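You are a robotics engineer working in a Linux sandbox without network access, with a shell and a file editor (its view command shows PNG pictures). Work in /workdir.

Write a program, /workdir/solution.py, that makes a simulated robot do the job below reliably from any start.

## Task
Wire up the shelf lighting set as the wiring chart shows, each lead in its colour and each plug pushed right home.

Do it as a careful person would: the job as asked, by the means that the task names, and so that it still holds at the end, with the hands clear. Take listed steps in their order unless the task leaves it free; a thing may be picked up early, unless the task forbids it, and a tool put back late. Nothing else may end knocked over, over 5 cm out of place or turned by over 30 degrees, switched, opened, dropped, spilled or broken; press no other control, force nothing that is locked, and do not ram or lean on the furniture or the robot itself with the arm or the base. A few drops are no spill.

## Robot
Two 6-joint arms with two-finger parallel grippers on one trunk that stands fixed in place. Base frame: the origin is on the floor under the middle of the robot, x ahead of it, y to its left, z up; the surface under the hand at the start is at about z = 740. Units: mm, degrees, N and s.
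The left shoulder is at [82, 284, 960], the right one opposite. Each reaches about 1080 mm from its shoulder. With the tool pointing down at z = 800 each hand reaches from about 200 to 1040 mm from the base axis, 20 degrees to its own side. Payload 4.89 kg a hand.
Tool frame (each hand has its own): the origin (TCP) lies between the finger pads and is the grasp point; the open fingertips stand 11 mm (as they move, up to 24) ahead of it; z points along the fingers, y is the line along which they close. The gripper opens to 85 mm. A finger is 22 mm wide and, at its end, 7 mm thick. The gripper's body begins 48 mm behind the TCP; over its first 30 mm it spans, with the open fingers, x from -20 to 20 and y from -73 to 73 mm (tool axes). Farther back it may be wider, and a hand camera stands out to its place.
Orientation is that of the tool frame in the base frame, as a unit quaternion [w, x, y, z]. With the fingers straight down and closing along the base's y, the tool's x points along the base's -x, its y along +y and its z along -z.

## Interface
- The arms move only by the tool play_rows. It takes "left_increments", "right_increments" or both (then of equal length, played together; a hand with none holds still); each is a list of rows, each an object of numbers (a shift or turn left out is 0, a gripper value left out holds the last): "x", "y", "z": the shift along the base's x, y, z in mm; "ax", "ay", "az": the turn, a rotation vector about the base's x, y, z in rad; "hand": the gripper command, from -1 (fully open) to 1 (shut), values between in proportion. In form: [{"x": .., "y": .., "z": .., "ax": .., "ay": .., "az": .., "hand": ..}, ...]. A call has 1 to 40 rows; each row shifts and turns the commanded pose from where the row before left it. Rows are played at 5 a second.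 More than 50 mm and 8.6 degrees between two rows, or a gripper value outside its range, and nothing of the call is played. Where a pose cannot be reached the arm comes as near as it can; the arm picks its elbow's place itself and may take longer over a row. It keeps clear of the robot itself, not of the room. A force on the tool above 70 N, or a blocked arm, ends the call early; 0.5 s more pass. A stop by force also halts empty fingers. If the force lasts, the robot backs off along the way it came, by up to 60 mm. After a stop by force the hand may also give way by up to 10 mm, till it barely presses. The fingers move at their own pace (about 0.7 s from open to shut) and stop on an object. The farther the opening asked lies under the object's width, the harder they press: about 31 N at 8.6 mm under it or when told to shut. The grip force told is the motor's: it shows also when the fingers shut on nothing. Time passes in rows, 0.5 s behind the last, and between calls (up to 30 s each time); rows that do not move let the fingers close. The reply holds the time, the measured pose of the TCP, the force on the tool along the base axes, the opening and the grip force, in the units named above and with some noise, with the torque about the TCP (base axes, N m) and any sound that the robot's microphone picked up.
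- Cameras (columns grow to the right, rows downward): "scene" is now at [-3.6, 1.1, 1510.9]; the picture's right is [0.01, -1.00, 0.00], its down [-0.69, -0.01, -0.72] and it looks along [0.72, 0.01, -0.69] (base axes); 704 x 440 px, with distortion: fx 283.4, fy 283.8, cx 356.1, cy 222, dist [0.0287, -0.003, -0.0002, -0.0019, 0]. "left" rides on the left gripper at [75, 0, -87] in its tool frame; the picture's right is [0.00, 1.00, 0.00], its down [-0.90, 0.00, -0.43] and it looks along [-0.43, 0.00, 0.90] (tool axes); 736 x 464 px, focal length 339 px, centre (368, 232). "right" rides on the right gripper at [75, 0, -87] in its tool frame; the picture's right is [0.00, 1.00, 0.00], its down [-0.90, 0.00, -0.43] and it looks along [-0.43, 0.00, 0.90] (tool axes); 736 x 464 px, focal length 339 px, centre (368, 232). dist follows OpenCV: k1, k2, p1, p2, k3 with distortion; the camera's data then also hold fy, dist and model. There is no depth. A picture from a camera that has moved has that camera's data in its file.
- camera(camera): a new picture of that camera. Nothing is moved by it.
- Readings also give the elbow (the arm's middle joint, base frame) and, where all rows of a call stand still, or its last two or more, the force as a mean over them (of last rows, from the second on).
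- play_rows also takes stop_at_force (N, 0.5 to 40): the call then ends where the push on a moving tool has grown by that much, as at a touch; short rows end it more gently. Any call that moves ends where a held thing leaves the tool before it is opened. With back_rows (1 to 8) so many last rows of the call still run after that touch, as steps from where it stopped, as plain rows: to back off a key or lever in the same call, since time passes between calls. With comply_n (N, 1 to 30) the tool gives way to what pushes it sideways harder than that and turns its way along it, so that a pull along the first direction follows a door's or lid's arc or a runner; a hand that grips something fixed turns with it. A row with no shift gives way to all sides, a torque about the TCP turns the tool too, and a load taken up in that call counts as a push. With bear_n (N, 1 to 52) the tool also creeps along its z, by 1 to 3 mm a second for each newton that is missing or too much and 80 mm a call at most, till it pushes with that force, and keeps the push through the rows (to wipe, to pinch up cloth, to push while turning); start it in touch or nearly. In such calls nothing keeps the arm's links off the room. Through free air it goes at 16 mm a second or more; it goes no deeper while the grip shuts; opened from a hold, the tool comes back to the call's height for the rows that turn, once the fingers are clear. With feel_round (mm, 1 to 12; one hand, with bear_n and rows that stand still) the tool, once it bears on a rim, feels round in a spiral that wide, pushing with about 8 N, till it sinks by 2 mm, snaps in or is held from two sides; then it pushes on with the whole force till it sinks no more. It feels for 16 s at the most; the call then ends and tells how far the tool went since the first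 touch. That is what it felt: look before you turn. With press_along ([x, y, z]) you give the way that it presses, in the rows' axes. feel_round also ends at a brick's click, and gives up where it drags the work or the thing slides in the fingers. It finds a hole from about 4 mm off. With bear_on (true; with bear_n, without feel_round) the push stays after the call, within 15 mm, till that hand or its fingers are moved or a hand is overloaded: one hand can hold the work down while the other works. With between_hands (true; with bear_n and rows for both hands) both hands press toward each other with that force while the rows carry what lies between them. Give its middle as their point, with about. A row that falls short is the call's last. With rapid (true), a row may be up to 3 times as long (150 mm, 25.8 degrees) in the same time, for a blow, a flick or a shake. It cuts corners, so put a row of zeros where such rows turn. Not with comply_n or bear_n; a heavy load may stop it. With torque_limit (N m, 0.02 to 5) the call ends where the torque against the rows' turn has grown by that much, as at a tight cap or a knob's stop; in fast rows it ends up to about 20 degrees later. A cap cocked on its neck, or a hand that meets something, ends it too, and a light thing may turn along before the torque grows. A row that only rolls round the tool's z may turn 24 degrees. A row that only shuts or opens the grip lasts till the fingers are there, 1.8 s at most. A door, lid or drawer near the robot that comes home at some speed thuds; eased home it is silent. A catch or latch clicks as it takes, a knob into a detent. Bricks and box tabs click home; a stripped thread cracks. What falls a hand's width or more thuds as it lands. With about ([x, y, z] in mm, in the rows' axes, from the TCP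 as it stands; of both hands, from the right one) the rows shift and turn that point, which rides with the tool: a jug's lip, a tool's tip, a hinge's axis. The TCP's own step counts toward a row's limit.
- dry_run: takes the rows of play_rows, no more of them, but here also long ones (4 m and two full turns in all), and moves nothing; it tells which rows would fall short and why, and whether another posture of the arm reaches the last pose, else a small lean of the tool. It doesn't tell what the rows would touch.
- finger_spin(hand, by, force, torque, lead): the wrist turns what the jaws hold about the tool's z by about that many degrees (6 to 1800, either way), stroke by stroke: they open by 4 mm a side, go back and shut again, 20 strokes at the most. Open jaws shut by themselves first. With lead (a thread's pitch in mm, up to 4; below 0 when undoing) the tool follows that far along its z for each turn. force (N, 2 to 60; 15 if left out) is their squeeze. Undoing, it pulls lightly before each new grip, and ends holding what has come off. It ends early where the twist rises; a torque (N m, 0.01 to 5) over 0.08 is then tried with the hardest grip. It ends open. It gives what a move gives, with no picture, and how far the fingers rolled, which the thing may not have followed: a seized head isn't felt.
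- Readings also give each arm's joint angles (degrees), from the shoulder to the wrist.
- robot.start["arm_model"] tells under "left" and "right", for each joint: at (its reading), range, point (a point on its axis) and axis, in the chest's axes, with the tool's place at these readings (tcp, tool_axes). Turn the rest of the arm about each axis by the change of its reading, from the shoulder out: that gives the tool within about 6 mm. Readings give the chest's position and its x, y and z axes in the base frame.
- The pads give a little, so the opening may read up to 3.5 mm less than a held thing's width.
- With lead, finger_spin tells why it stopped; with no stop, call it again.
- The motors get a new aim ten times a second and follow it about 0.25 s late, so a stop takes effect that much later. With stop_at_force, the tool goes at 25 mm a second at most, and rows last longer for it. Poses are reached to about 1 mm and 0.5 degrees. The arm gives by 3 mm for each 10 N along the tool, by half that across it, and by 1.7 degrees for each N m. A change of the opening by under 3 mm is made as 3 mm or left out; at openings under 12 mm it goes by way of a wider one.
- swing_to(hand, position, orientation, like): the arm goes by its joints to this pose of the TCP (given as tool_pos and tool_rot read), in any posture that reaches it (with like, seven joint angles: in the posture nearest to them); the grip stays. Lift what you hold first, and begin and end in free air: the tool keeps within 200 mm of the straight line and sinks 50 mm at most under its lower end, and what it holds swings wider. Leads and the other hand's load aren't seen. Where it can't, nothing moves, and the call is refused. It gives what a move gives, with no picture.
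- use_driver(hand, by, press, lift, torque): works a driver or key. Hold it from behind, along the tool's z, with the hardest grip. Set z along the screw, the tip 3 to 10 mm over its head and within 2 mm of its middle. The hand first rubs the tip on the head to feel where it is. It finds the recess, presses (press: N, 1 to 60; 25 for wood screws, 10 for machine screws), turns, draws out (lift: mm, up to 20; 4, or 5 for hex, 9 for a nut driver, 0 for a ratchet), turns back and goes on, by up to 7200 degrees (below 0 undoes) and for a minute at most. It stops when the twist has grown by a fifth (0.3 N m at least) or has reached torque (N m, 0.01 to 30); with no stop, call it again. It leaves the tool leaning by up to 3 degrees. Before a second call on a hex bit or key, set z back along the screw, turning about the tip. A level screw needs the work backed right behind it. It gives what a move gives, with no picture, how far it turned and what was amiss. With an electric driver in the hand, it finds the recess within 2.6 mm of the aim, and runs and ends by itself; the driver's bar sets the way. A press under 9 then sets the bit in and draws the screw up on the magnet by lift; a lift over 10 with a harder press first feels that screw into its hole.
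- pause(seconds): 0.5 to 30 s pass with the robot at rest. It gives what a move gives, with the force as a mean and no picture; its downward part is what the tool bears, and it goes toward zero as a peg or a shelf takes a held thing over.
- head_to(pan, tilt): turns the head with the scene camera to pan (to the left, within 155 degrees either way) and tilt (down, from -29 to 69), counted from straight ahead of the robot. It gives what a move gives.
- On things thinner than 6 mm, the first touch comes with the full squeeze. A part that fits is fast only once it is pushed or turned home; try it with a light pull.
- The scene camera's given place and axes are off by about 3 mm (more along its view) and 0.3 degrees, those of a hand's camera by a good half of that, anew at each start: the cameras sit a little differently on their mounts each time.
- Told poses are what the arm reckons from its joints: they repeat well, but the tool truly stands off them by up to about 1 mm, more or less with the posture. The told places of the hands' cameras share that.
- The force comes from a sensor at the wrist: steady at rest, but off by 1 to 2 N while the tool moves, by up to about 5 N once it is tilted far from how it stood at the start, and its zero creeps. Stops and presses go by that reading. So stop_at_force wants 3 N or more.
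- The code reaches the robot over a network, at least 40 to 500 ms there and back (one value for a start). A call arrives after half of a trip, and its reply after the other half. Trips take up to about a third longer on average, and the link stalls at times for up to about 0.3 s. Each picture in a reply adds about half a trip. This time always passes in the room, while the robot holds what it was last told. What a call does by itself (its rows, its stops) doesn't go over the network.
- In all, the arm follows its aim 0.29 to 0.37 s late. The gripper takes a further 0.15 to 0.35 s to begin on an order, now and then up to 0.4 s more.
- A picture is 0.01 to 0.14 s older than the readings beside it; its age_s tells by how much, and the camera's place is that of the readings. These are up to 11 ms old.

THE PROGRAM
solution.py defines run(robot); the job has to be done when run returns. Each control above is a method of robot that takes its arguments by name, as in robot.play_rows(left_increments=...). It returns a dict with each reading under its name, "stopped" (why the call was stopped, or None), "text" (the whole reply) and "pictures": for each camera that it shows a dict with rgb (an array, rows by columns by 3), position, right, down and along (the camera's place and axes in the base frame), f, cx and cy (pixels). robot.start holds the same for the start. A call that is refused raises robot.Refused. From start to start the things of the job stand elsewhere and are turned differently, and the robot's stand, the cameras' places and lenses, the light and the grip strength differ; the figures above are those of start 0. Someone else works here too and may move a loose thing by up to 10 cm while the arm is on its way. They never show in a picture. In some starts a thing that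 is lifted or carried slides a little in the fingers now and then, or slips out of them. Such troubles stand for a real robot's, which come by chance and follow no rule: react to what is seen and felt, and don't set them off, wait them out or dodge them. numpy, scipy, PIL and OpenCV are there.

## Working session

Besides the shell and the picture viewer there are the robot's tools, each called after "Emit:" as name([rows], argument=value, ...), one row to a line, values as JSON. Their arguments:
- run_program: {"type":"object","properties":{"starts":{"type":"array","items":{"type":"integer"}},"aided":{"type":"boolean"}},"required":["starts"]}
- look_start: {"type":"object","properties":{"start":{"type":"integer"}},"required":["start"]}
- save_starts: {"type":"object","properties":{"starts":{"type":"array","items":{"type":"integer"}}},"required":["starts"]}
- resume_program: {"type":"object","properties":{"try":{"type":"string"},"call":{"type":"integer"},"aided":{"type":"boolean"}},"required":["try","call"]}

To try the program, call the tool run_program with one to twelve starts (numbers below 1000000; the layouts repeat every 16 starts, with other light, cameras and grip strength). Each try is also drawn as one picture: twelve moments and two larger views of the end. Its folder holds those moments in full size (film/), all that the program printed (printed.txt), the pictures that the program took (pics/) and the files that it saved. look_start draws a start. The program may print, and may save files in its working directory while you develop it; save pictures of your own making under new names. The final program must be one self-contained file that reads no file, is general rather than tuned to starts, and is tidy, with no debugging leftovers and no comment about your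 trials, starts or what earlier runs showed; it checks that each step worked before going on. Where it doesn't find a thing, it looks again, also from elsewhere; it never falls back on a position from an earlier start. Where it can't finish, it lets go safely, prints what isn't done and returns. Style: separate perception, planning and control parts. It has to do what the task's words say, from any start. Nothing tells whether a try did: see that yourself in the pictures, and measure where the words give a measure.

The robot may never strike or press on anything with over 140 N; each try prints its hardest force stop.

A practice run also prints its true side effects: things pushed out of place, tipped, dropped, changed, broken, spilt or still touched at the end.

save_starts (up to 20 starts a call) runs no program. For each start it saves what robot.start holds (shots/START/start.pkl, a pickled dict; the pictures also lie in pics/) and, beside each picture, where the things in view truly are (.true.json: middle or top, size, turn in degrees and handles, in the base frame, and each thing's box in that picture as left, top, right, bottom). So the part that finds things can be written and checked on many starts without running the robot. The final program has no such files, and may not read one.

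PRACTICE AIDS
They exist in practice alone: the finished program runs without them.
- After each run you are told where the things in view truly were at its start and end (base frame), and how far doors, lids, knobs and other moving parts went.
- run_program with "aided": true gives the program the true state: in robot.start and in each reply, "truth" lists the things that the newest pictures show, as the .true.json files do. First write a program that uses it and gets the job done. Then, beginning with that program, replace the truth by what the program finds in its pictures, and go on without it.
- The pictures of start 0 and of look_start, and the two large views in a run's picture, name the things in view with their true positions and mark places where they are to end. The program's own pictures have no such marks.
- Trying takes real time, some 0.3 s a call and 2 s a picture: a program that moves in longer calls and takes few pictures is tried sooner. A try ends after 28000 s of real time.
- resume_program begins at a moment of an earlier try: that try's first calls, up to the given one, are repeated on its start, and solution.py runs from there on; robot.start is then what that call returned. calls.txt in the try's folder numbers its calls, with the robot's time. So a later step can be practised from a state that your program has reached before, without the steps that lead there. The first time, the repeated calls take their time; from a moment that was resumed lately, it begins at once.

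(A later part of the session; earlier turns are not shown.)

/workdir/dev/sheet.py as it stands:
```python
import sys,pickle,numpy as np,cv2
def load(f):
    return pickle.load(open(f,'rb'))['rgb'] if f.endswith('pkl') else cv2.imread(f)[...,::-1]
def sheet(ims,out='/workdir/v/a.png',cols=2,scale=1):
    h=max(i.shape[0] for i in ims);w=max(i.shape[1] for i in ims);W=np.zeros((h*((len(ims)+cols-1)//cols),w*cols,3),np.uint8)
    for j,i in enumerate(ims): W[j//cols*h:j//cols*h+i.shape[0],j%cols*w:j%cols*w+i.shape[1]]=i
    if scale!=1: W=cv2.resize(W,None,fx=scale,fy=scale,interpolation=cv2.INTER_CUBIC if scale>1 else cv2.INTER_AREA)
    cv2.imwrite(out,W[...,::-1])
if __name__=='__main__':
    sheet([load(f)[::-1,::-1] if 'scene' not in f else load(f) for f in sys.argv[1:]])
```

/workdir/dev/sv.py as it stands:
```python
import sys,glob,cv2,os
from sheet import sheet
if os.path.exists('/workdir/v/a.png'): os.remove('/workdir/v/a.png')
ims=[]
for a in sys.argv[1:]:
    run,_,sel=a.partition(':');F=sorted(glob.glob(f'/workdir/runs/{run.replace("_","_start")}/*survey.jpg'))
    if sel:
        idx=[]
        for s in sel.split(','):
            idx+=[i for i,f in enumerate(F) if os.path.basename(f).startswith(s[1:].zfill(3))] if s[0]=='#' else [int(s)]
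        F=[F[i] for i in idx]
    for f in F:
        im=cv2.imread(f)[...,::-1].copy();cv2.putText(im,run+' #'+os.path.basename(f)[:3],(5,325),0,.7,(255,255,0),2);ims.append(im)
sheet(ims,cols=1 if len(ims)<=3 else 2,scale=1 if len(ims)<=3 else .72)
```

```bash
cd /workdir/dev; cat src/50_rig.py src/60_skills.py
```

```text
# ======================================================================================
# Control: the arms
# ======================================================================================

class Mishap(Exception):
    """A step that didn't work."""


class Rig:
    """The robot's controls together with its newest readings."""
    ROWS_A_CALL = 40
    TURN_A_ROW = 7.5
    SAFE_Z = BENCH_Z + 100

    def __init__(self, robot):
        self.robot = robot
        self.reading = dict(robot.start)
        self.arms = {hand: Kinematics(robot.start, hand) for hand in HANDS}
        self.mounts, self.mount_axes = {}, {}
        for hand in HANDS:
            camera, rotation = robot.start["pictures"][hand], self.rotation(hand)
            self.mounts[hand] = (np.array(camera["position"]) - self.point(hand)) @ rotation
            self.mount_axes[hand] = rotation.T @ np.array([camera["right"], camera["down"], camera["along"]], float).T

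    def call(self, control, **arguments):
        try:
            reply = getattr(self.robot, control)(**arguments)
        except self.robot.Refused as refusal:
            raise Mishap(f"the robot refused a call ({refusal})") from refusal
        self.reading.update(reply)
        return reply

    def point(self, hand):
        return np.array(self.reading[f"{hand}_tool_pos"], float)

    def rotation(self, hand):
        return Rotation.from_quat(np.roll(self.reading[f"{hand}_tool_rot"], -1)).as_matrix()

    def force(self, hand):
        return np.array(self.reading[f"{hand}_force"], float)

    def opening(self, hand):
        return float(self.reading[f"{hand}_grip_width"])

    def grip_force(self, hand):
        return float(self.reading[f"{hand}_gripper_force"])

    def pose(self, hand):
        rotation = self.rotation(hand)
        heading = wrap(heading_of(rotation[:, 1]) - 90)
        tilt = math.degrees(math.atan2(rotation[:, 2] @ direction(heading), -rotation[2, 2]))
        return Pose(self.point(hand), heading, tilt)

    def view(self, hand):
        picture = self.call("camera", camera=hand)["pictures"][hand]
        return View(picture, self.point(hand), self.rotation(hand), self.opening(hand),
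                    self.mounts[hand], self.mount_axes[hand])

    def calibrate(self, hand, views):
        """Takes a camera's true place from pictures that show the open fingers, and corrects these."""
        self.mounts[hand] = true_mount(views)
        for view in views:
            view.place = view.from_tool(self.mounts[hand])

    def rows(self, hand, poses, stride):
        """Increments that lead from the measured pose straight through these poses."""
        last, point, rotation, rows = self.pose(hand), self.point(hand), self.rotation(hand), []
        for pose in poses:
            turn = math.hypot(pose.heading - last.heading, pose.tilt - last.tilt)
            count = max(1, math.ceil(np.linalg.norm(pose.point - last.point) / stride), math.ceil(turn / self.TURN_A_ROW))
            for share in np.arange(1, count + 1) / count:
                step = last.towards(pose, share)
                spin = Rotation.from_matrix(step.axes @ rotation.T).as_rotvec()
                spin *= min(1.0, math.radians(8.5) / max(np.linalg.norm(spin), 1e-9))
                rows.append(dict(zip(("x", "y", "z", "ax", "ay", "az"), map(float, np.r_[step.point - point, spin]))))
                point, rotation = step.point, Rotation.from_rotvec(spin).as_matrix() @ rotation
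            last = pose
        return rows

    def play(self, rows, **options):
        """Plays each hand's rows, together, till a call stops or falls short. Gives the last reply."""
        count = max(map(len, rows.values()))
        rows = {hand: own + [{}] * (count - len(own)) for hand, own in rows.items()}
        for first in range(0, count, self.ROWS_A_CALL):
            batch = {hand: own[first:first + self.ROWS_A_CALL] for hand, own in rows.items()}
            goals = {hand: self.point(hand) + [sum(row.get(axis, 0) for row in own) for axis in "xyz"]
                     for hand, own in batch.items()}
            reply = self.call("play_rows", **options, **{f"{hand}_increments": own for hand, own in batch.items()})
            if reply["stopped"] or any(np.linalg.norm(self.point(hand) - goal) > 12 for hand, goal in goals.items()):
                break
        return reply

    def move(self, hand, *poses, stride=45.0, opening=None, **options):
        rows = self.rows(hand, poses, stride)
        if opening is not None:
            rows[0]["hand"] = 1 - 2 * opening / FULL_OPENING
        return self.play({hand: rows}, **options)

    def settle(self, hand, pose, tolerance=0.5):
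        """Takes out what a move has left over."""
        for _ in range(3):
            turn = Rotation.from_matrix(pose.axes @ self.rotation(hand).T).magnitude()
            if np.linalg.norm(pose.point - self.point(hand)) < tolerance and math.degrees(turn) < tolerance:
                return
            self.play({hand: self.rows(hand, [pose], 20.0) + [{}]})

    def grip(self, hand, opening):
        self.play({hand: [{"hand": 1 - 2 * opening / FULL_OPENING}, {}]})

    def route(self, hand, pose):
        """A way to a pose that clears the boxes and all that lies on the bench."""
        here = self.pose(hand)
        if min(here.point[2], pose.point[2]) >= self.SAFE_Z:
            return [pose]
        return ([here.at_height(self.SAFE_Z)] * int(here.point[2] < self.SAFE_Z)
                + [pose.at_height(self.SAFE_Z)] * int(pose.point[2] < self.SAFE_Z) + [pose])

    def arrived(self, hand, pose):
        here = self.pose(hand)
        return np.linalg.norm(here.point - pose.point) < 8 and abs(wrap(here.heading - pose.heading)) < 5

    def drawn_in(self, hand):
        """The hand's pose moved towards its shoulder: a way round poses that are out of reach."""
        here = self.pose(hand)
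        return here.shifted(80 * direction(heading_of(self.arms[hand].points[0] - here.point)))

    def travel(self, poses, opening=None):
        """Brings empty hands to their poses and tells whether they got there."""
        for attempt in range(4):
            if attempt:
                ways = {hand: self.drawn_in(hand) for hand in poses}
                self.play({hand: self.rows(hand, [way.at_height(max(way.point[2], self.SAFE_Z))], 30.0)
                           for hand, way in ways.items()})
            rows = {hand: self.rows(hand, self.route(hand, pose), 48.0) for hand, pose in poses.items()}
            if opening is not None:
                for hand, own in rows.items():
                    own[min(len(own) - 1, int(self.point(hand)[2] < self.SAFE_Z) * 2)]["hand"] = 1 - 2 * opening / FULL_OPENING
            self.play(rows)
            poses = {hand: pose for hand, pose in poses.items() if not self.arrived(hand, pose)}
            if not poses:
                return True
            log("SHORT", {hand: (self.point(hand), pose.point) for hand, pose in poses.items()})
        return False

    def bring(self, hand, pose, opening):
        """Brings one empty hand to a pose, the other keeping out of its way."""
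        other = other_hand(hand)
        if not self.arrived(other, parking(other)):
            self.travel({other: parking(other)})
        if not self.travel({hand: pose}, opening):
            raise Mishap("the arm doesn't get there")


# ======================================================================================
# Control: handling plugs and cords
# ======================================================================================

class CordCaught(Mishap):
    """A held plug can't be taken any farther."""


def shift_rows(shift, stride):
    """Rows that shift the commanded pose, whatever the tool meets."""
    count = max(1, math.ceil(np.linalg.norm(shift) / stride))
    return [dict(zip("xyz", map(float, shift / count))) for _ in range(count)]


class Skills:
    """Guarded motions that look at, pick up, carry and push home one plug."""
    CARRY_HEIGHT = 58.0
    CORD_PULL = 6.0
    STIFFNESS = 3.3                 # N for each mm that the commanded pose runs ahead of a blocked plug
    HOME_PUSH = 24.0
    HARDEST_PUSH = 34.0
    SEARCH = ((0, 0), (0, 2.3), (0, -2.3), (2.3, 0), (-2.3, 0), (0, 4.6), (0, -4.6), (2.3, 3), (-2.3, 3))

    def __init__(self, rig, bench):
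        self.rig, self.bench, self.row = rig, bench, bench.row

    def let_go(self, hand, opening=20.0):
        self.rig.grip(hand, max(opening, self.rig.opening(hand) + 5))
        pose = self.rig.pose(hand)
        back = pose.shifted(-25 * pose.axes[:, 2])
        self.rig.move(hand, back, back.shifted(30 * UP), stride=13)

    def inspect(self, hand, poses, guess):
        """Looks at a plug from close by. Gives it and the points that other things take up round it."""
        looks = []
        for pose in poses:
            self.rig.bring(hand, pose, FULL_OPENING)
            looks.append(Look(self.rig.view(hand), self.bench))
        plug, quality = locate_plug(looks, guess)
        log("inspect", plug, "quality %.2f" % quality, looks=looks, plug=plug)
        if quality < 0.3:
            raise Mishap("the plug isn't where it was seen")
        return plug, things_round(looks, plug, self.bench)

    def hover(self, hand, pose, opening):
        """Stops short of a grip and looks between the fingers."""
        above = pose.shifted(-32 * pose.axes[:, 2])
        self.rig.bring(hand, above, opening)
        self.rig.settle(hand, above)
        return Look(self.rig.view(hand), self.bench)

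    def pick(self, plug, grasp):
        """Grips a plug where it lies and tells how it is held."""
        rig, hand = self.rig, grasp.hand
        look = self.hover(hand, grasp.pose, grasp.opening)
        seen, quality = fit_plug([look], plug, (1.5, 2, 0.3, 2, 0.5, 1))
        log("pregrasp", (seen.centre - plug.centre) @ frame(plug.heading), "quality %.2f" % quality, looks=[look], plug=seen)
        if quality < 0.25:
            raise Mishap("the plug has been moved")
        shift = (seen.centre - plug.centre) * [1, 1, 0]
        plug, pose = replace(plug, centre=plug.centre + shift), grasp.pose.shifted(shift)
        if rig.move(hand, pose.shifted(-18 * pose.axes[:, 2]), pose, stride=4, stop_at_force=5)["stopped"]:
            log("descent stopped", rig.point(hand) - pose.point)
            if rig.point(hand)[2] > pose.point[2] + 3.5:
                self.let_go(hand, grasp.opening)
                raise Mishap("the fingers met something beside the plug")
        rig.grip(hand, 0)
        log("gripped", rig.opening(hand), rig.reading[hand + "_gripper_force"], rig.point(hand) - pose.point)
        by_edges = plug.width > 16 and abs(rig.opening(hand) - BODY_DIAGONAL) < 0.9
        if abs(rig.opening(hand) - BODY_WIDTH) > 1.6 and not by_edges:
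            self.let_go(hand, grasp.opening)
            raise Mishap("the fingers didn't shut on the plug alone")
        hold = Hold.of(plug, rig.pose(hand))
        if grasp.back_out:
            low = rig.pose(hand).shifted(3 * UP)
            self.carry(hand, low, low.shifted(-grasp.back_out * direction(plug.heading)))
        return hold

    def holds_plug(self, hand):
        return BODY_WIDTH - 2.5 < self.rig.opening(hand) < BODY_DIAGONAL + 1.2 and self.rig.grip_force(hand) > 8

    def carry(self, hand, *poses):
        """Moves a held plug and tells whether it got there; it stops where the cord is caught."""
        rig = self.rig
        for _ in range(3):
            reply = rig.move(hand, *poses, stride=20, stop_at_force=self.CORD_PULL)
            log("carried", rig.point(hand), rig.force(hand), rig.opening(hand), rig.grip_force(hand), reply.get("heard"), reply["stopped"])
            if not self.holds_plug(hand):
                self.let_go(hand)
                raise Mishap("the plug slipped out of the fingers")
            if reply["stopped"] or rig.arrived(hand, poses[-1]):
                return not reply["stopped"]
            log("SHORT carry")
            poses = (rig.drawn_in(hand), poses[-1])
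        return False

    def carry_over(self, hand, hold, centre, heading):
        """Takes a held plug to above a place, turning it where there is room."""
        here = hold.plug_at(self.rig.pose(hand))
        lifted, goal = (np.array([*point[:2], self.bench.z + self.CARRY_HEIGHT]) for point in (here.centre, centre))
        clear = lifted + min(self.row.gap(lifted) - 85, 0) * self.row.inward
        return self.carry(hand, hold.pose_for(lifted, here.heading), hold.pose_for(clear, here.heading),
                          hold.pose_for(clear + 0.4 * (goal - clear), heading), hold.pose_for(goal, heading))

    def put_down(self, hand, hold, place):
        """Lays a held plug on the bench at a place, or as near as its cord allows, and tells where."""
        self.carry_over(hand, hold, place.centre, place.heading)
        here = hold.plug_at(self.rig.pose(hand))
        laid = Plug(hold.colour, np.r_[here.centre[:2], self.bench.z + BODY_WIDTH / 2], here.heading)
        self.rig.move(hand, hold.pose_for(laid.centre, laid.heading), stride=5, stop_at_force=4)
        self.let_go(hand, 24.0)
        return laid

    def check_hold(self, view, hand, hold):
        """The hold as a picture shows it, provided that the plug still sits well in the fingers."""
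        pose = self.rig.pose(hand)
        expected = replace(hold.plug_at(pose), roll=45.0 * (view.opening > 16))
        plug, sharpness = held_plug(view, expected)
        log("held", (plug.centre - expected.centre) @ frame(plug.heading), "pitch %.0f sharp %.2f" % (plug.pitch - expected.pitch, sharpness),
            looks=[Look(view, self.bench)], plug=plug, expected=expected)
        slip = np.linalg.norm(plug.centre - expected.centre)
        if sharpness < 0.45 or slip > 4 or abs(plug.pitch - expected.pitch) > 7:
            raise Mishap("the plug has slid in the fingers")
        return Hold.of(plug, pose) if slip > 1.6 else hold

    def plug_in(self, hand, hold, socket):
        """Takes a held plug to its socket, pushes it home and lets go. After a mishap the hand may
        still hold it."""
        rig, row = self.rig, self.row
        before = hold.at_socket(socket.point, row, -14)
        if not (self.carry_over(hand, hold, socket.point - 85 * row.inward, row.heading)
                and self.carry(hand, before.at_height(rig.point(hand)[2]), before)):
            raise CordCaught("the cord is caught")
        for aside, up in self.SEARCH:
            rig.settle(hand, before)
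            view = rig.view(hand)
            true_hold = self.check_hold(view, hand, hold)
            seen = socket_in_view(view, socket.point, row)
            log("socket", None if seen is None else seen - socket.point)
            aside += 0 if seen is None else (seen - socket.point) @ row.leftward
            rig.settle(hand, true_hold.at_socket(socket.point + aside * row.leftward + up * UP, row, -4))
            if self.push_home(hand, true_hold):
                self.let_go(hand)
                return
            if not self.holds_plug(hand):
                break
        self.carry(hand, rig.pose(hand).shifted(-15 * row.inward))
        raise Mishap("the plug doesn't go into its socket")

    def push(self, hand, force):
        """Runs the commanded pose ahead by as much as adds this force to the push on a blocked plug.
        Gives that step and whether a snap was heard."""
        step = max(force / self.STIFFNESS, 0.8)
        return step, "snap" in str(self.rig.play({hand: shift_rows(step * self.row.inward, 2.5) + [{}, {}]}).get("heard"))

    def push_home(self, hand, hold):
        """Pushes a plug straight ahead, each step only as far as the force allows. If it snaps home the
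        hand eases off, and if not it comes back."""
        rig, inward = self.rig, self.row.inward
        rest, length = rig.force(hand), PIN_LENGTH[hold.colour]
        travel, depth, push, snapped = 0.0, 0.0, 0.0, False
        for _ in range(12):
            wanted = self.HARDEST_PUSH if depth > 1.3 and not snapped else self.HOME_PUSH
            if push > wanted - 2.5 or depth > length + (2 if snapped else 5):
                break
            step, snap = self.push(hand, wanted - push)
            travel, snapped = travel + step, snapped or snap
            depth, push = -self.row.gap(hold.plug_at(rig.pose(hand)).tip), (rest - rig.force(hand)) @ inward
            log(" push", "%.1f: depth %.1f force %.1f" % (travel, depth, push), rig.force(hand) - rest, rig.reading.get("heard") if snapped else None)
        self.ease_off(hand, max(push - 4, 0.1) / self.STIFFNESS if snapped else travel)
        return snapped

    def ease_off(self, hand, distance):
        self.rig.play({hand: shift_rows(-distance * self.row.inward, 2.5) + [{}]})

    def socket_is_empty(self, socket):
        hand = hands_for(socket.point)[0]
        self.rig.bring(hand, Pose(socket.point - 55 * self.row.inward + 120 * UP, self.row.heading, 45), FULL_OPENING)
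        return socket_in_view(self.rig.view(hand), socket.point, self.row) is not None

    def press_again(self, hand, pose):
        """Grips a plug that stands in its socket and pushes it right home."""
        rig = self.rig
        above = pose.shifted(-32 * pose.axes[:, 2])
        rig.bring(hand, above, 20.0)
        rig.settle(hand, above)
        rest, push = rig.force(hand), 0.0
        if not rig.move(hand, pose, stride=4, stop_at_force=4)["stopped"]:
            rig.grip(hand, 0)
        log("press grip", rig.opening(hand), rig.force(hand) - rest)
        start = rig.point(hand)
        for _ in range(8):
            if not self.holds_plug(hand) or push > self.HOME_PUSH or (rig.point(hand) - start) @ self.row.inward > 10:
                break
            self.push(hand, self.HOME_PUSH + 2.5 - push)
            push = (rest - rig.force(hand)) @ self.row.inward
            log(" press", "moved %.1f force %.1f" % ((rig.point(hand) - start) @ self.row.inward, push), rig.force(hand) - rest, rig.reading.get("heard"))
        self.ease_off(hand, max(push - 4, 0.1) / self.STIFFNESS)
        self.let_go(hand)
        if push < self.HOME_PUSH - 5:
            raise Mishap("the fingers got no hold of it")

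    def rake(self, hand, plug, pose):
        """Draws a plug away from the boxes under the fingertips."""
        rig = self.rig
        rig.bring(hand, pose.shifted(60 * UP), 8.0)
        if not rig.move(hand, pose.shifted(10 * UP), stride=10, stop_at_force=6)["stopped"]:
            rig.settle(hand, pose.shifted(10 * UP))
            rig.move(hand, pose.shifted(-7 * UP), stride=1.5, stop_at_force=4)
        log("rake", pose.tilt, rig.point(hand) - pose.point)
        on_top = rig.point(hand)[2] < pose.point[2] + 6
        stroke = 14.0 if pose.tilt >= 0 else 60 - self.row.gap(plug.centre)
        rows = [{"z": -2.6}, {}] + shift_rows(-stroke * self.row.inward, 2.0) if on_top else []
        rig.play({hand: rows + shift_rows(32 * UP, 8.0)})
        if not on_top:
            raise Mishap("the fingers met something over the plug")

    def tow(self, colour, tow):
        """Pulls a plug into the open by its cord."""
        rig, hand = self.rig, tow.hand
        look = self.hover(hand, tow.pose, TOW_OPENING)
        offset = cord_offset(look, colour, tow.place, tow.pose.heading)
        log("cord", tow.place, tow.pose.heading, tow.pose.tilt, tow.last.point, "offset", offset, looks=[look], plug=Plug(colour, tow.place, tow.pose.heading))
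        if offset is None:
            raise Mishap("the cord doesn't lie free where it was seen")
        pose = tow.pose.shifted(offset * direction(tow.pose.heading + 90))
        rig.move(hand, pose.shifted(-28 * pose.axes[:, 2]), pose.shifted(4 * UP), stride=5, stop_at_force=5)
        rig.move(hand, pose.shifted(-3 * UP), stride=1.5, stop_at_force=3)
        touch = rig.point(hand)[2] - pose.point[2]
        rig.play({hand: [{"z": 0.8}, {"hand": 1.0}, {}]})
        log("cord grip", "touch %.1f" % touch, rig.opening(hand), rig.force(hand))
        if not 1.0 < rig.opening(hand) < 5.5:
            self.let_go(hand, TOW_OPENING)
            raise Mishap("the fingers didn't shut on the cord alone")
        reply = rig.move(hand, rig.pose(hand).shifted(12 * UP), pose.towards(tow.last, 0.25).shifted(30 * UP),
                         pose.towards(tow.last, 0.8).shifted(30 * UP), tow.last.shifted(9 * UP), stride=3.5, stop_at_force=4.5)
        log("towed", rig.point(hand), rig.opening(hand), reply.get("heard"), reply["stopped"])
        self.let_go(hand, TOW_OPENING)
        if reply["stopped"]:
            raise Mishap("the cord was caught or slipped")
```

```bash
cd /workdir/dev; cat src/70_job.py; cat release.py; cat build.sh
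```

```text
# ======================================================================================
# The job
# ======================================================================================

class Job:
    """Finds the set, then surveys the bench and takes the most promising step till all is wired."""
    MOST_STEPS = 80
    MOST_IDLE_SURVEYS = 4
    CREPT_OUT = 3.5

    def __init__(self, robot):
        self.rig = Rig(robot)
        self.bench = self.skills = self.pairs = None
        self.seated = []
        self.leads = []
        self.tried = []             # (way, place of the plug) of the steps taken
        self.shunned = []           # places where cords were gripped
        self.crept = []             # plugs that were seen to stand off their sockets

    def find_sockets(self):
        rig = self.rig
        for shift in ((0, 0, 0), (0, 60, 0), (-25, -60, 10), (-50, 110, 20), (-50, -110, 20)):
            views = {hand: [] for hand in HANDS}
            for poses in socket_search_poses(shift):
                rig.travel(poses, FULL_OPENING)
                for hand in HANDS:
                    views[hand].append(rig.view(hand))
            for hand in HANDS:
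                rig.calibrate(hand, views[hand])
            row = find_row(views["left"] + views["right"], BENCH_Z)
            if row is not None and name_sockets(row):
                return row
            log("NO ROW", row and [(s.colour, s.on_controller, s.name) for s in row.sockets])
        raise Mishap("the set's sockets weren't all found")

    def find_chart(self, row):
        for pose in chart_poses(row):
            hand = hands_for(pose.point)[0]
            self.rig.bring(hand, pose, FULL_OPENING)
            chart = read_chart(self.rig.view(hand))
            if chart is not None:
                return chart
            log("NO CHART")
        raise Mishap("the wiring chart couldn't be read")

    def survey(self, aside=0.0):
        """Maps the bench, checks what is plugged in and finds the leads that aren't finished."""
        views = []
        for poses in survey_poses(self.bench.row, aside):
            self.rig.travel(poses, FULL_OPENING)
            views += [self.rig.view(hand) for hand in HANDS]
        if self.bench.extent is None:
            self.bench.extent = BenchMap([Look(view, self.bench) for view in views], self.bench).bench_extent()
        bench_map = BenchMap([Look(view, self.bench) for view in views], self.bench)
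        self.check_seated(bench_map)
        earlier, self.leads = self.leads, []
        for colour in COLOURS:
            pairs = [pair for pair in self.unfinished() if pair[0].colour == colour]
            started = [plug for plug in self.seated if any(plug.socket in pair for pair in pairs)]
            if pairs:
                self.leads += find_leads(bench_map, colour, len(pairs), started, self.seated, earlier)
        log("survey", [(lead.colour[0], len(lead.ends), round(min(lead.sureness, 99))) for lead in self.leads], bench_map=bench_map, leads=self.leads, job=self)
        return bench_map

    def check_seated(self, bench_map):
        """Strikes off the plugs that have come out, and presses in those that are on their way out."""
        standoffs = np.nan_to_num([bench_map.standoff(plug) for plug in self.seated])
        usual = np.median(np.r_[standoffs, 1.0, 1.0])
        log("standoffs" if len(self.seated) == 14 else "", standoffs)
        for plug, standoff in zip(list(self.seated), standoffs):
            if bench_map.shows_seated(plug) and standoff < usual + self.CREPT_OUT or self.crept.count(plug) >= 3:
                continue
            log("UNSEATED?", plug.socket.name, standoff)
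            if self.skills.socket_is_empty(plug.socket):
                self.seated.remove(plug)
            else:
                self.crept.append(plug)
                self.press_again(plug)

    def press_again(self, plug):
        """Pushes a seated plug right home, and tells whether that went smoothly."""
        plan = pressing_plan(self.rig.arms, plug)
        try:
            if plan is None:
                raise Mishap("it is out of reach")
            self.skills.press_again(*plan)
        except Mishap as mishap:
            print(f"Couldn't press the plug in {plug.socket.name} again: {mishap}.")
            log("MISHAP press", plug.socket.name, mishap)
            return False
        return True

    def unfinished(self):
        taken = {plug.socket for plug in self.seated}
        return [pair for pair in self.pairs if not set(pair) <= taken]

    def plug_in(self, bench_map, task, daring):
        """Picks a plug up and plugs it in or, where no hand can do both, lays it nearer to its socket."""
        arms, skills, bench = self.rig.arms, self.skills, self.bench
        if np.isinf(task.plug.doubt) or bench.margin(task.plug.centre) < 3:
            return False
        serving = next(itertools.chain(*(servings(arms, task.plug, socket, bench) for socket in (task.socket, None))), None)
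        close_up = serving and close_up_plan(arms, serving[0], task.plug, bench)
        if close_up is None:
            return False
        log("STEP plug", task.plug, task.socket.name)
        plug, things = skills.inspect(*close_up, task.plug)
        pick = pick_plan(arms, bench_map, task, plug, things, self.seated, daring)
        if pick is None:
            raise Mishap("there is no room for the fingers")
        log("grasp", pick.grasp.hand, "tilt %.0f" % pick.grasp.pose.tilt, pick.grasp, pick.direct, pick.via)
        hand, hold = pick.grasp.hand, skills.pick(plug, pick.grasp)
        near = task.socket.point - 130 * bench.row.inward
        try:
            if pick.via is not None:
                skills.carry_over(hand, hold, pick.via.centre, pick.via.heading)
            if pick.direct:
                skills.plug_in(hand, hold, task.socket)
                self.seated.append(seated_plug(task.socket, bench.row))
                task.lead.note_move(task.plug, self.seated[-1])
        except CordCaught:
            near = plug.centre
            raise
        finally:
            if skills.holds_plug(hand):
                place = resting_place(arms, hand, bench_map, task, near) or plug
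                log("put down", place)
                task.lead.note_move(task.plug, skills.put_down(hand, hold, place))
        return True

    def rake(self, bench_map, task, daring):
        if np.isinf(task.plug.doubt) or self.bench.row.gap(task.plug.centre) > 52:
            return False
        plan = rake_plan(self.rig.arms, task.plug, self.seated, self.bench)
        if plan is not None:
            log("STEP rake", task.plug)
            self.skills.rake(plan[0], task.plug, plan[1])
        return plan is not None

    def tow(self, bench_map, task, daring):
        plan = tow_plan(self.rig.arms, bench_map, task, self.seated, self.shunned[-4:], daring)
        if plan is not None:
            log("STEP tow", task.plug)
            self.shunned.append(plan.place)
            self.skills.tow(task.lead.colour, plan)
        return plan is not None

    def take_step(self, bench_map, idle):
        """Does the most promising thing, preferring what hasn't been tried where a plug now lies, and
        daring more where other things have. Tells whether there was anything to do."""
        steps = []
        for task in open_tasks(bench_map, self.leads, self.pairs, self.seated):
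            tries = [name for name, place in self.tried if np.linalg.norm(place - task.plug.centre) < 5]
            for way, effort in ((self.plug_in, 0), (self.rake, 10), (self.tow, 160)):
                steps.append((task.rank + effort + 330 * tries.count(way.__name__), way, task, idle + len(tries) // 2))
        for _, way, task, daring in sorted(steps, key=lambda step: step[0]):
            try:
                if not way(bench_map, task, min(daring, 3)):
                    continue
            except Mishap as mishap:
                print(f"Trying anew with the {task.plug.colour} plug for {task.socket.name}: {mishap}.")
                log("MISHAP", mishap)
            self.tried.append((way.__name__, task.plug.centre))
            return True
        return False

    def wire(self):
        """Takes steps till every plug is in, and tells whether it came to that."""
        idle = 0
        while len(self.tried) < self.MOST_STEPS and idle <= self.MOST_IDLE_SURVEYS:
            bench_map = self.survey(30.0 * idle * (-1) ** idle)
            if not self.unfinished():
                return True
            idle = 0 if self.take_step(bench_map, idle) else idle + 1
        return False

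    def press_all_home(self):
        """Pushes every plug once more, since a tug on its cord draws a plug out too little to be seen.
        Where the fingers have met a cord on the way, the other plugs are gone over again."""
        plugs = sorted(self.seated, key=lambda plug: plug.centre[1])
        smooth = [plug for plug in plugs if self.press_again(plug)]
        if len(smooth) < len(plugs):
            for plug in [plug for plug in plugs if plug not in smooth] + smooth:
                self.press_again(plug)

    def work(self):
        while True:
            complete = self.wire()
            self.press_all_home()
            self.survey()
            if not (complete and self.unfinished()):
                return

    def report(self):
        if self.pairs is None:
            print("Not done: nothing is wired.")
            return
        for inner, outer in self.pairs:
            state = "Not done" if (inner, outer) in self.unfinished() else "Done"
            print(f"{state}: {inner.colour} lead from {inner.name} to {outer.name}.")

    def run(self):
        try:
            row = self.find_sockets()
            self.bench = Bench(BENCH_Z, row)
            self.skills = Skills(self.rig, self.bench)
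            self.pairs = wiring(row, self.find_chart(row))
            self.work()
        except Mishap as mishap:
            print(f"Giving up: {mishap}.")
        self.rig.travel({hand: parking(hand) for hand in HANDS})
        self.report()


def run(robot):
    Job(robot).run()
import ast,glob,sys
src=''.join(open(f).read() for f in sorted(glob.glob('/workdir/dev/src/*.py')))
drop=set()
for n in ast.walk(ast.parse(src)):
    if isinstance(n,ast.Expr) and isinstance(n.value,ast.Call) and getattr(n.value.func,'id','')=='log':
        drop|=set(range(n.lineno,n.end_lineno+1))
out=''.join(l for i,l in enumerate(src.splitlines(True),1) if i not in drop)
compile(out,'solution.py','exec')
open(sys.argv[1] if len(sys.argv)>1 else '/workdir/solution.py','w').write(out)
print(len(out.splitlines()),'lines')
#!/bin/bash
cd /workdir/dev; (cat src/00_head.py; echo "from dbg import log"; cat src/[1-9]*.py) > sol.py
cat > ../solution.py <<'G'
import sys; sys.path.insert(0,'/workdir/dev')
import sol,dbg
def run(robot): dbg.guarded(lambda: sol.run(dbg.Counted(robot)))
G
python -m pyflakes sol.py 2>/dev/null
```

```bash
cd /workdir/dev; cat lg.sh; ./lg.sh 015_27 230 520 | cut -c1-230
```

```text
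#!/bin/bash
# lg.sh run_start from to
awk -F'[][]' -v a=$2 -v b=$3 '$2>=a && $2<=b' /workdir/runs/${1/_/_start}/log.txt | sed 's/stopped in row \([0-9]*\).*as much as was asked.*/STOP r\1/; s/ None None//; s/  */ /g' | cut -c1-170
[241] survey [('r', 2, 76), ('y', 2, 76), ('b', 2, 75), ('w', 2, 76), ('w', 2, 53)] #022
[241] STEP plug white[755.6 -40.3 746.5] h85 p0 r0 channel 2 
[248] inspect white[755.4 -37.6 746.6] h82 p-3 r-13 quality 0.56 #023
[248] MISHAP there is no room for the fingers 
[260] survey [('r', 2, 76), ('y', 2, 76), ('b', 2, 75), ('w', 2, 76), ('w', 2, 53)] #024
[260] STEP tow white[754.6 -39.3 746.5] h82 p0 r0 
[266] cord [ 733.8 -138.7 742. ] 85.59376619236428 0 [ 726. -239.9 764.5] offset -1.5 #025
[269] cord grip touch -0.6 2.8 [ 0.7 -0.6 0.3] 
[270] towed [ 732.3 -176.8 795.1] 2.8 None STOP r19
[272] MISHAP the cord was caught or slipped 
[284] survey [('r', 2, 76), ('y', 2, 76), ('b', 2, 75), ('w', 2, 76), ('w', 2, 62)] #026
[284] STEP plug white[762.6 -68.3 746.5] h70 p0 r0 channel 2 
[291] inspect white[763.1 -68.4 746.4] h65 p0 r-3 quality 0.62 #027
[291] MISHAP there is no room for the fingers 
[303] survey [('r', 2, 76), ('y', 2, 76), ('b', 2, 75), ('w', 2, 76), ('w', 2, 62)] #028
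[303] STEP tow white[762.6 -69.3 746.5] h70 p0 r0 
[308] cord [ 744.5 -102.9 742. ] 56.26001918947094 0 [ 739.2 -184.2 764.5] offset 0.0 #029
[311] cord grip touch -0.5 3.9 [ 0.1 -0.4 0.6] 
[312] towed [ 745. -112.7 785.9] 4.4 None STOP r10
[314] MISHAP the cord was caught or slipped 
[326] survey [('r', 2, 76), ('y', 2, 76), ('b', 2, 75), ('w', 2, 76), ('w', 2, 62)] #030
[326] STEP plug white[754.6 -69.3 746.5] h78 p0 r0 channel 2 
[333] inspect white[755. -67.6 746.6] h75 p0 r-3 quality 0.61 #031
[333] MISHAP there is no room for the fingers 
[345] survey [('r', 2, 76), ('y', 2, 76), ('b', 2, 75), ('w', 2, 76), ('w', 2, 62)] #032
[345] STEP tow white[754.6 -68.3 746.5] h78 p0 r0 
[351] cord [ 716.1 -189.4 742. ] 88.92689269091784 0 [ 713.7 -320.8 764.5] offset 0.0 #033
[354] cord grip touch -0.6 5.3 [ 0.6 -0.8 1.2] 
[355] towed [ 715.1 -216. 791.1] 5.5 None STOP r15
[357] MISHAP the cord was caught or slipped 
[369] survey [('r', 2, 76), ('y', 2, 76), ('b', 2, 75), ('w', 2, 76), ('w', 2, 24)] #034
[369] STEP plug white[761.6 -95.3 746.5] h68 p0 r0 channel 2 
[376] inspect white[764.4 -91.6 748.3] h62 p-5 r-2 quality 0.59 #035
[376] MISHAP there is no room for the fingers 
[388] survey [('r', 2, 76), ('y', 2, 76), ('b', 2, 75), ('w', 2, 76), ('w', 2, 24)] #036
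[388] STEP tow white[761.6 -95.3 746.5] h68 p0 r0 
[392] cord [ 707.6 -217.6 742. ] 89.83129517862369 0 [ 707. -415.1 764.5] offset -1.5 #037
[395] cord grip touch -0.6 5.3 [ 0.5 -1. 0.1] 
[396] towed [ 709.1 -241.7 786. ] 5.5 None STOP r14
[398] MISHAP the cord was caught or slipped 
[410] survey [('r', 2, 76), ('y', 2, 76), ('b', 2, 75), ('w', 2, 76), ('w', 2, 24)] #038
[410] STEP plug white[ 756.6 -110.3 746.5] h70 p0 r0 channel 2 
[417] inspect white[ 758.6 -108.4 747.9] h60 p11 r-20 quality 0.31 #039
[417] MISHAP there is no room for the fingers 
[429] survey [('r', 2, 76), ('y', 2, 76), ('b', 2, 75), ('w', 2, 76), ('w', 2, 24)] #040
[429] STEP plug white[ 756.6 -111.3 746.5] h70 p0 r0 channel 2 
[436] inspect white[ 759.1 -109.1 747.7] h65 p13 r-20 quality 0.31 #041
[436] MISHAP there is no room for the fingers 
[448] survey [('r', 2, 76), ('y', 2, 76), ('b', 2, 75), ('w', 2, 76), ('w', 2, 24)] #042
[448] STEP tow white[ 756.6 -110.3 746.5] h70 p0 r0 
[454] cord [ 719.2 -160.2 742. ] 50.33469878073606 0 [ 729. -265.2 764.5] offset 0.0 #043
[457] cord grip touch -0.5 3.2 [ 0.9 -0.7 0.6] 
[458] towed [ 721.9 -177.3 789.6] 3.2 None STOP r13
[460] MISHAP the cord was caught or slipped 
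[472] survey [('r', 2, 76), ('y', 2, 76), ('b', 2, 75), ('w', 2, 76), ('w', 2, 14)] #044
[472] STEP plug white[ 747.6 -124.3 746.5] h35 p0 r0 channel 2 
[479] inspect white[ 747.2 -123. 759. ] h45 p-14 r-12 quality 0.11 #045
[479] MISHAP the plug isn't where it was seen 
[491] survey [('r', 2, 76), ('y', 2, 76), ('b', 2, 75), ('w', 2, 76), ('w', 2, 16)] #046
[491] STEP plug white[ 747.6 -125.3 746.5] h35 p0 r0 channel 2 
[498] inspect white[ 749.9 -125.3 751.5] h44 p-13 r45 quality 0.31 #047
[498] grasp right tilt 12 open 27.2 cost 10.3 z 775.6 True None 
[501] pregrasp [-0.3 0.1 -0. ] quality -0.02 #048
[501] MISHAP the plug has been moved 
[513] survey [('r', 2, 76), ('y', 2, 76), ('b', 2, 75), ('w', 2, 76), ('w', 2, 16)] #049
[513] STEP tow white[ 747.6 -126.3 746.5] h35 p0 r0 
[519] cord [ 703.1 -274.1 742. ] -55.44614220676155 0 [ 801.5 -417. 764.5] offset -0.5 #050
```

```bash
cd /workdir/dev; for s in 16 23 26 27 28 29 30 31; do echo == $s; grep -h -E "press grip| press |MISHAP press" ../runs/*015_start$s/log.txt 2>/dev/null | head -0; done; cat rep.sh; ls /workdir | head -30
```

```text
== 16
== 23
== 26
== 27
== 28
== 29
== 30
== 31
#!/bin/bash
for d in /workdir/runs/$1_start*; do echo "== ${d##*/} steps $(grep -c STEP $d/log.txt) rake $(grep -c 'STEP rake' $d/log.txt) tow $(grep -c 'STEP tow' $d/log.txt) put $(grep -c 'put down' $d/log.txt)"; grep -E "MISHAP|UNSEATED|SHORT|PAIRS|TRUE OUT|NO |CRASH|Giving|HEARD|STOPPED|TEXT|press again" $d/log.txt | cut -c1-190; done
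dev
pics
runs
shots
solution.py
start0
v
```

```bash
cd /workdir/dev; python sv.py 015_27:#22,#34,#46; for s in 16 23 26 27 28 29 30 31; do echo == $s; grep -h -E "press grip| press " ../runs/015_start$s/log.txt | awk '/press grip/{if(l)print l; g=$4; l=""} /moved/{l=g" "$4" "$6}END{print l}' | tr '\n' '|'; echo; done
```

```text
== 16
12.7 0.6 27.5|13.1 0.9 26.4|13.1 0.5 26.8|13.1 0.4 27.0|13.1 0.4 26.6|13.1 0.4 26.1|13.1 0.5 26.4|13.1 0.5 26.3|13.1 0.5 27.2|13.1 0.7 29.0|13.1 0.4 27.0|13.1 0.5 26.0|13.1 0.4 24.1|12.7 0.7 28.3|13.1 0.7 27.5|
== 23
13.3 0.5 27.1|13.3 0.8 26.9|13.3 0.5 26.5|13.3 0.6 25.9|13.3 0.3 26.4|13.3 0.4 25.9|13.3 0.4 26.0|13.3 0.5 25.8|13.3 0.5 25.8|13.3 0.7 25.9|13.3 0.7 26.3|13.3 0.5 26.6|13.3 0.5 26.8|13.3 0.5 26.3|
== 26
12.8 0.5 27.3|12.8 0.4 25.6|13.3 0.8 26.6|13.3 0.6 27.0|13.3 0.7 26.9|13.3 0.3 27.7|12.8 0.6 26.3|12.8 0.5 29.4|13.3 0.7 25.9|13.3 0.4 25.8|12.8 0.3 26.9|13.3 0.4 26.9|13.3 0.4 24.3|13.3 0.5 27.0|
== 27
13.1 0.6 27.2|13.1 0.5 25.8|13.1 0.7 25.9|13.1 0.6 24.8|13.1 1.0 26.3|13.1 3.1 27.1|13.1 0.4 26.7|13.1 0.3 26.3|12.9 0.5 26.9|13.1 0.8 26.8|13.1 0.4 27.0|12.9 0.5 25.7|13.1 0.6 27.2|13.1 0.5 27.6|
== 28
13.3 0.5 28.4|13.3 0.6 26.7|13.3 1.2 26.4|13.3 1.0 25.2|13.3 0.6 26.2|12.9 0.4 26.1|13.3 0.8 26.1|13.3 0.9 24.0|13.3 0.6 26.1|13.3 0.5 26.9|13.3 0.3 27.3|13.3 0.5 26.4|13.3 0.4 26.8|13.3 1.1 26.2|
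== 29
13.3 0.5 28.3|13.3 0.5 26.7|12.9 0.4 26.6|12.9 0.4 27.0|13.3 0.6 28.4|13.3 0.4 27.3|13.3 0.5 26.4|12.9 0.6 27.3|13.3 0.4 24.5|13.3 0.7 26.7|13.3 0.5 27.1|13.3 0.5 25.7|13.3 0.6 27.4|13.3 0.4 24.1|
== 30
13.2 1.0 26.9|13.2 0.9 25.8|13.2 0.9 24.9|13.2 1.1 25.0|13.2 0.7 26.5|13.2 1.1 25.0|13.2 0.8 25.5|13.2 0.8 25.0|13.2 0.7 25.6|13.2 0.6 25.7|13.2 1.2 25.3|12.9 0.8 24.9|13.2 0.5 25.2|13.2 0.8 24.7|
== 31
13.3 0.6 27.6|12.9 0.4 27.3|13.3 1.4 25.1|13.3 0.1 27.6|13.3 0.5 27.4|12.9 0.4 26.6|13.3 0.5 27.6|13.3 0.4 25.5|13.3 0.8 28.0|12.9 0.4 26.5|13.3 0.6 25.9|13.3 0.4 26.4|12.9 0.1 27.2|12.9 0.4 27.3|
```

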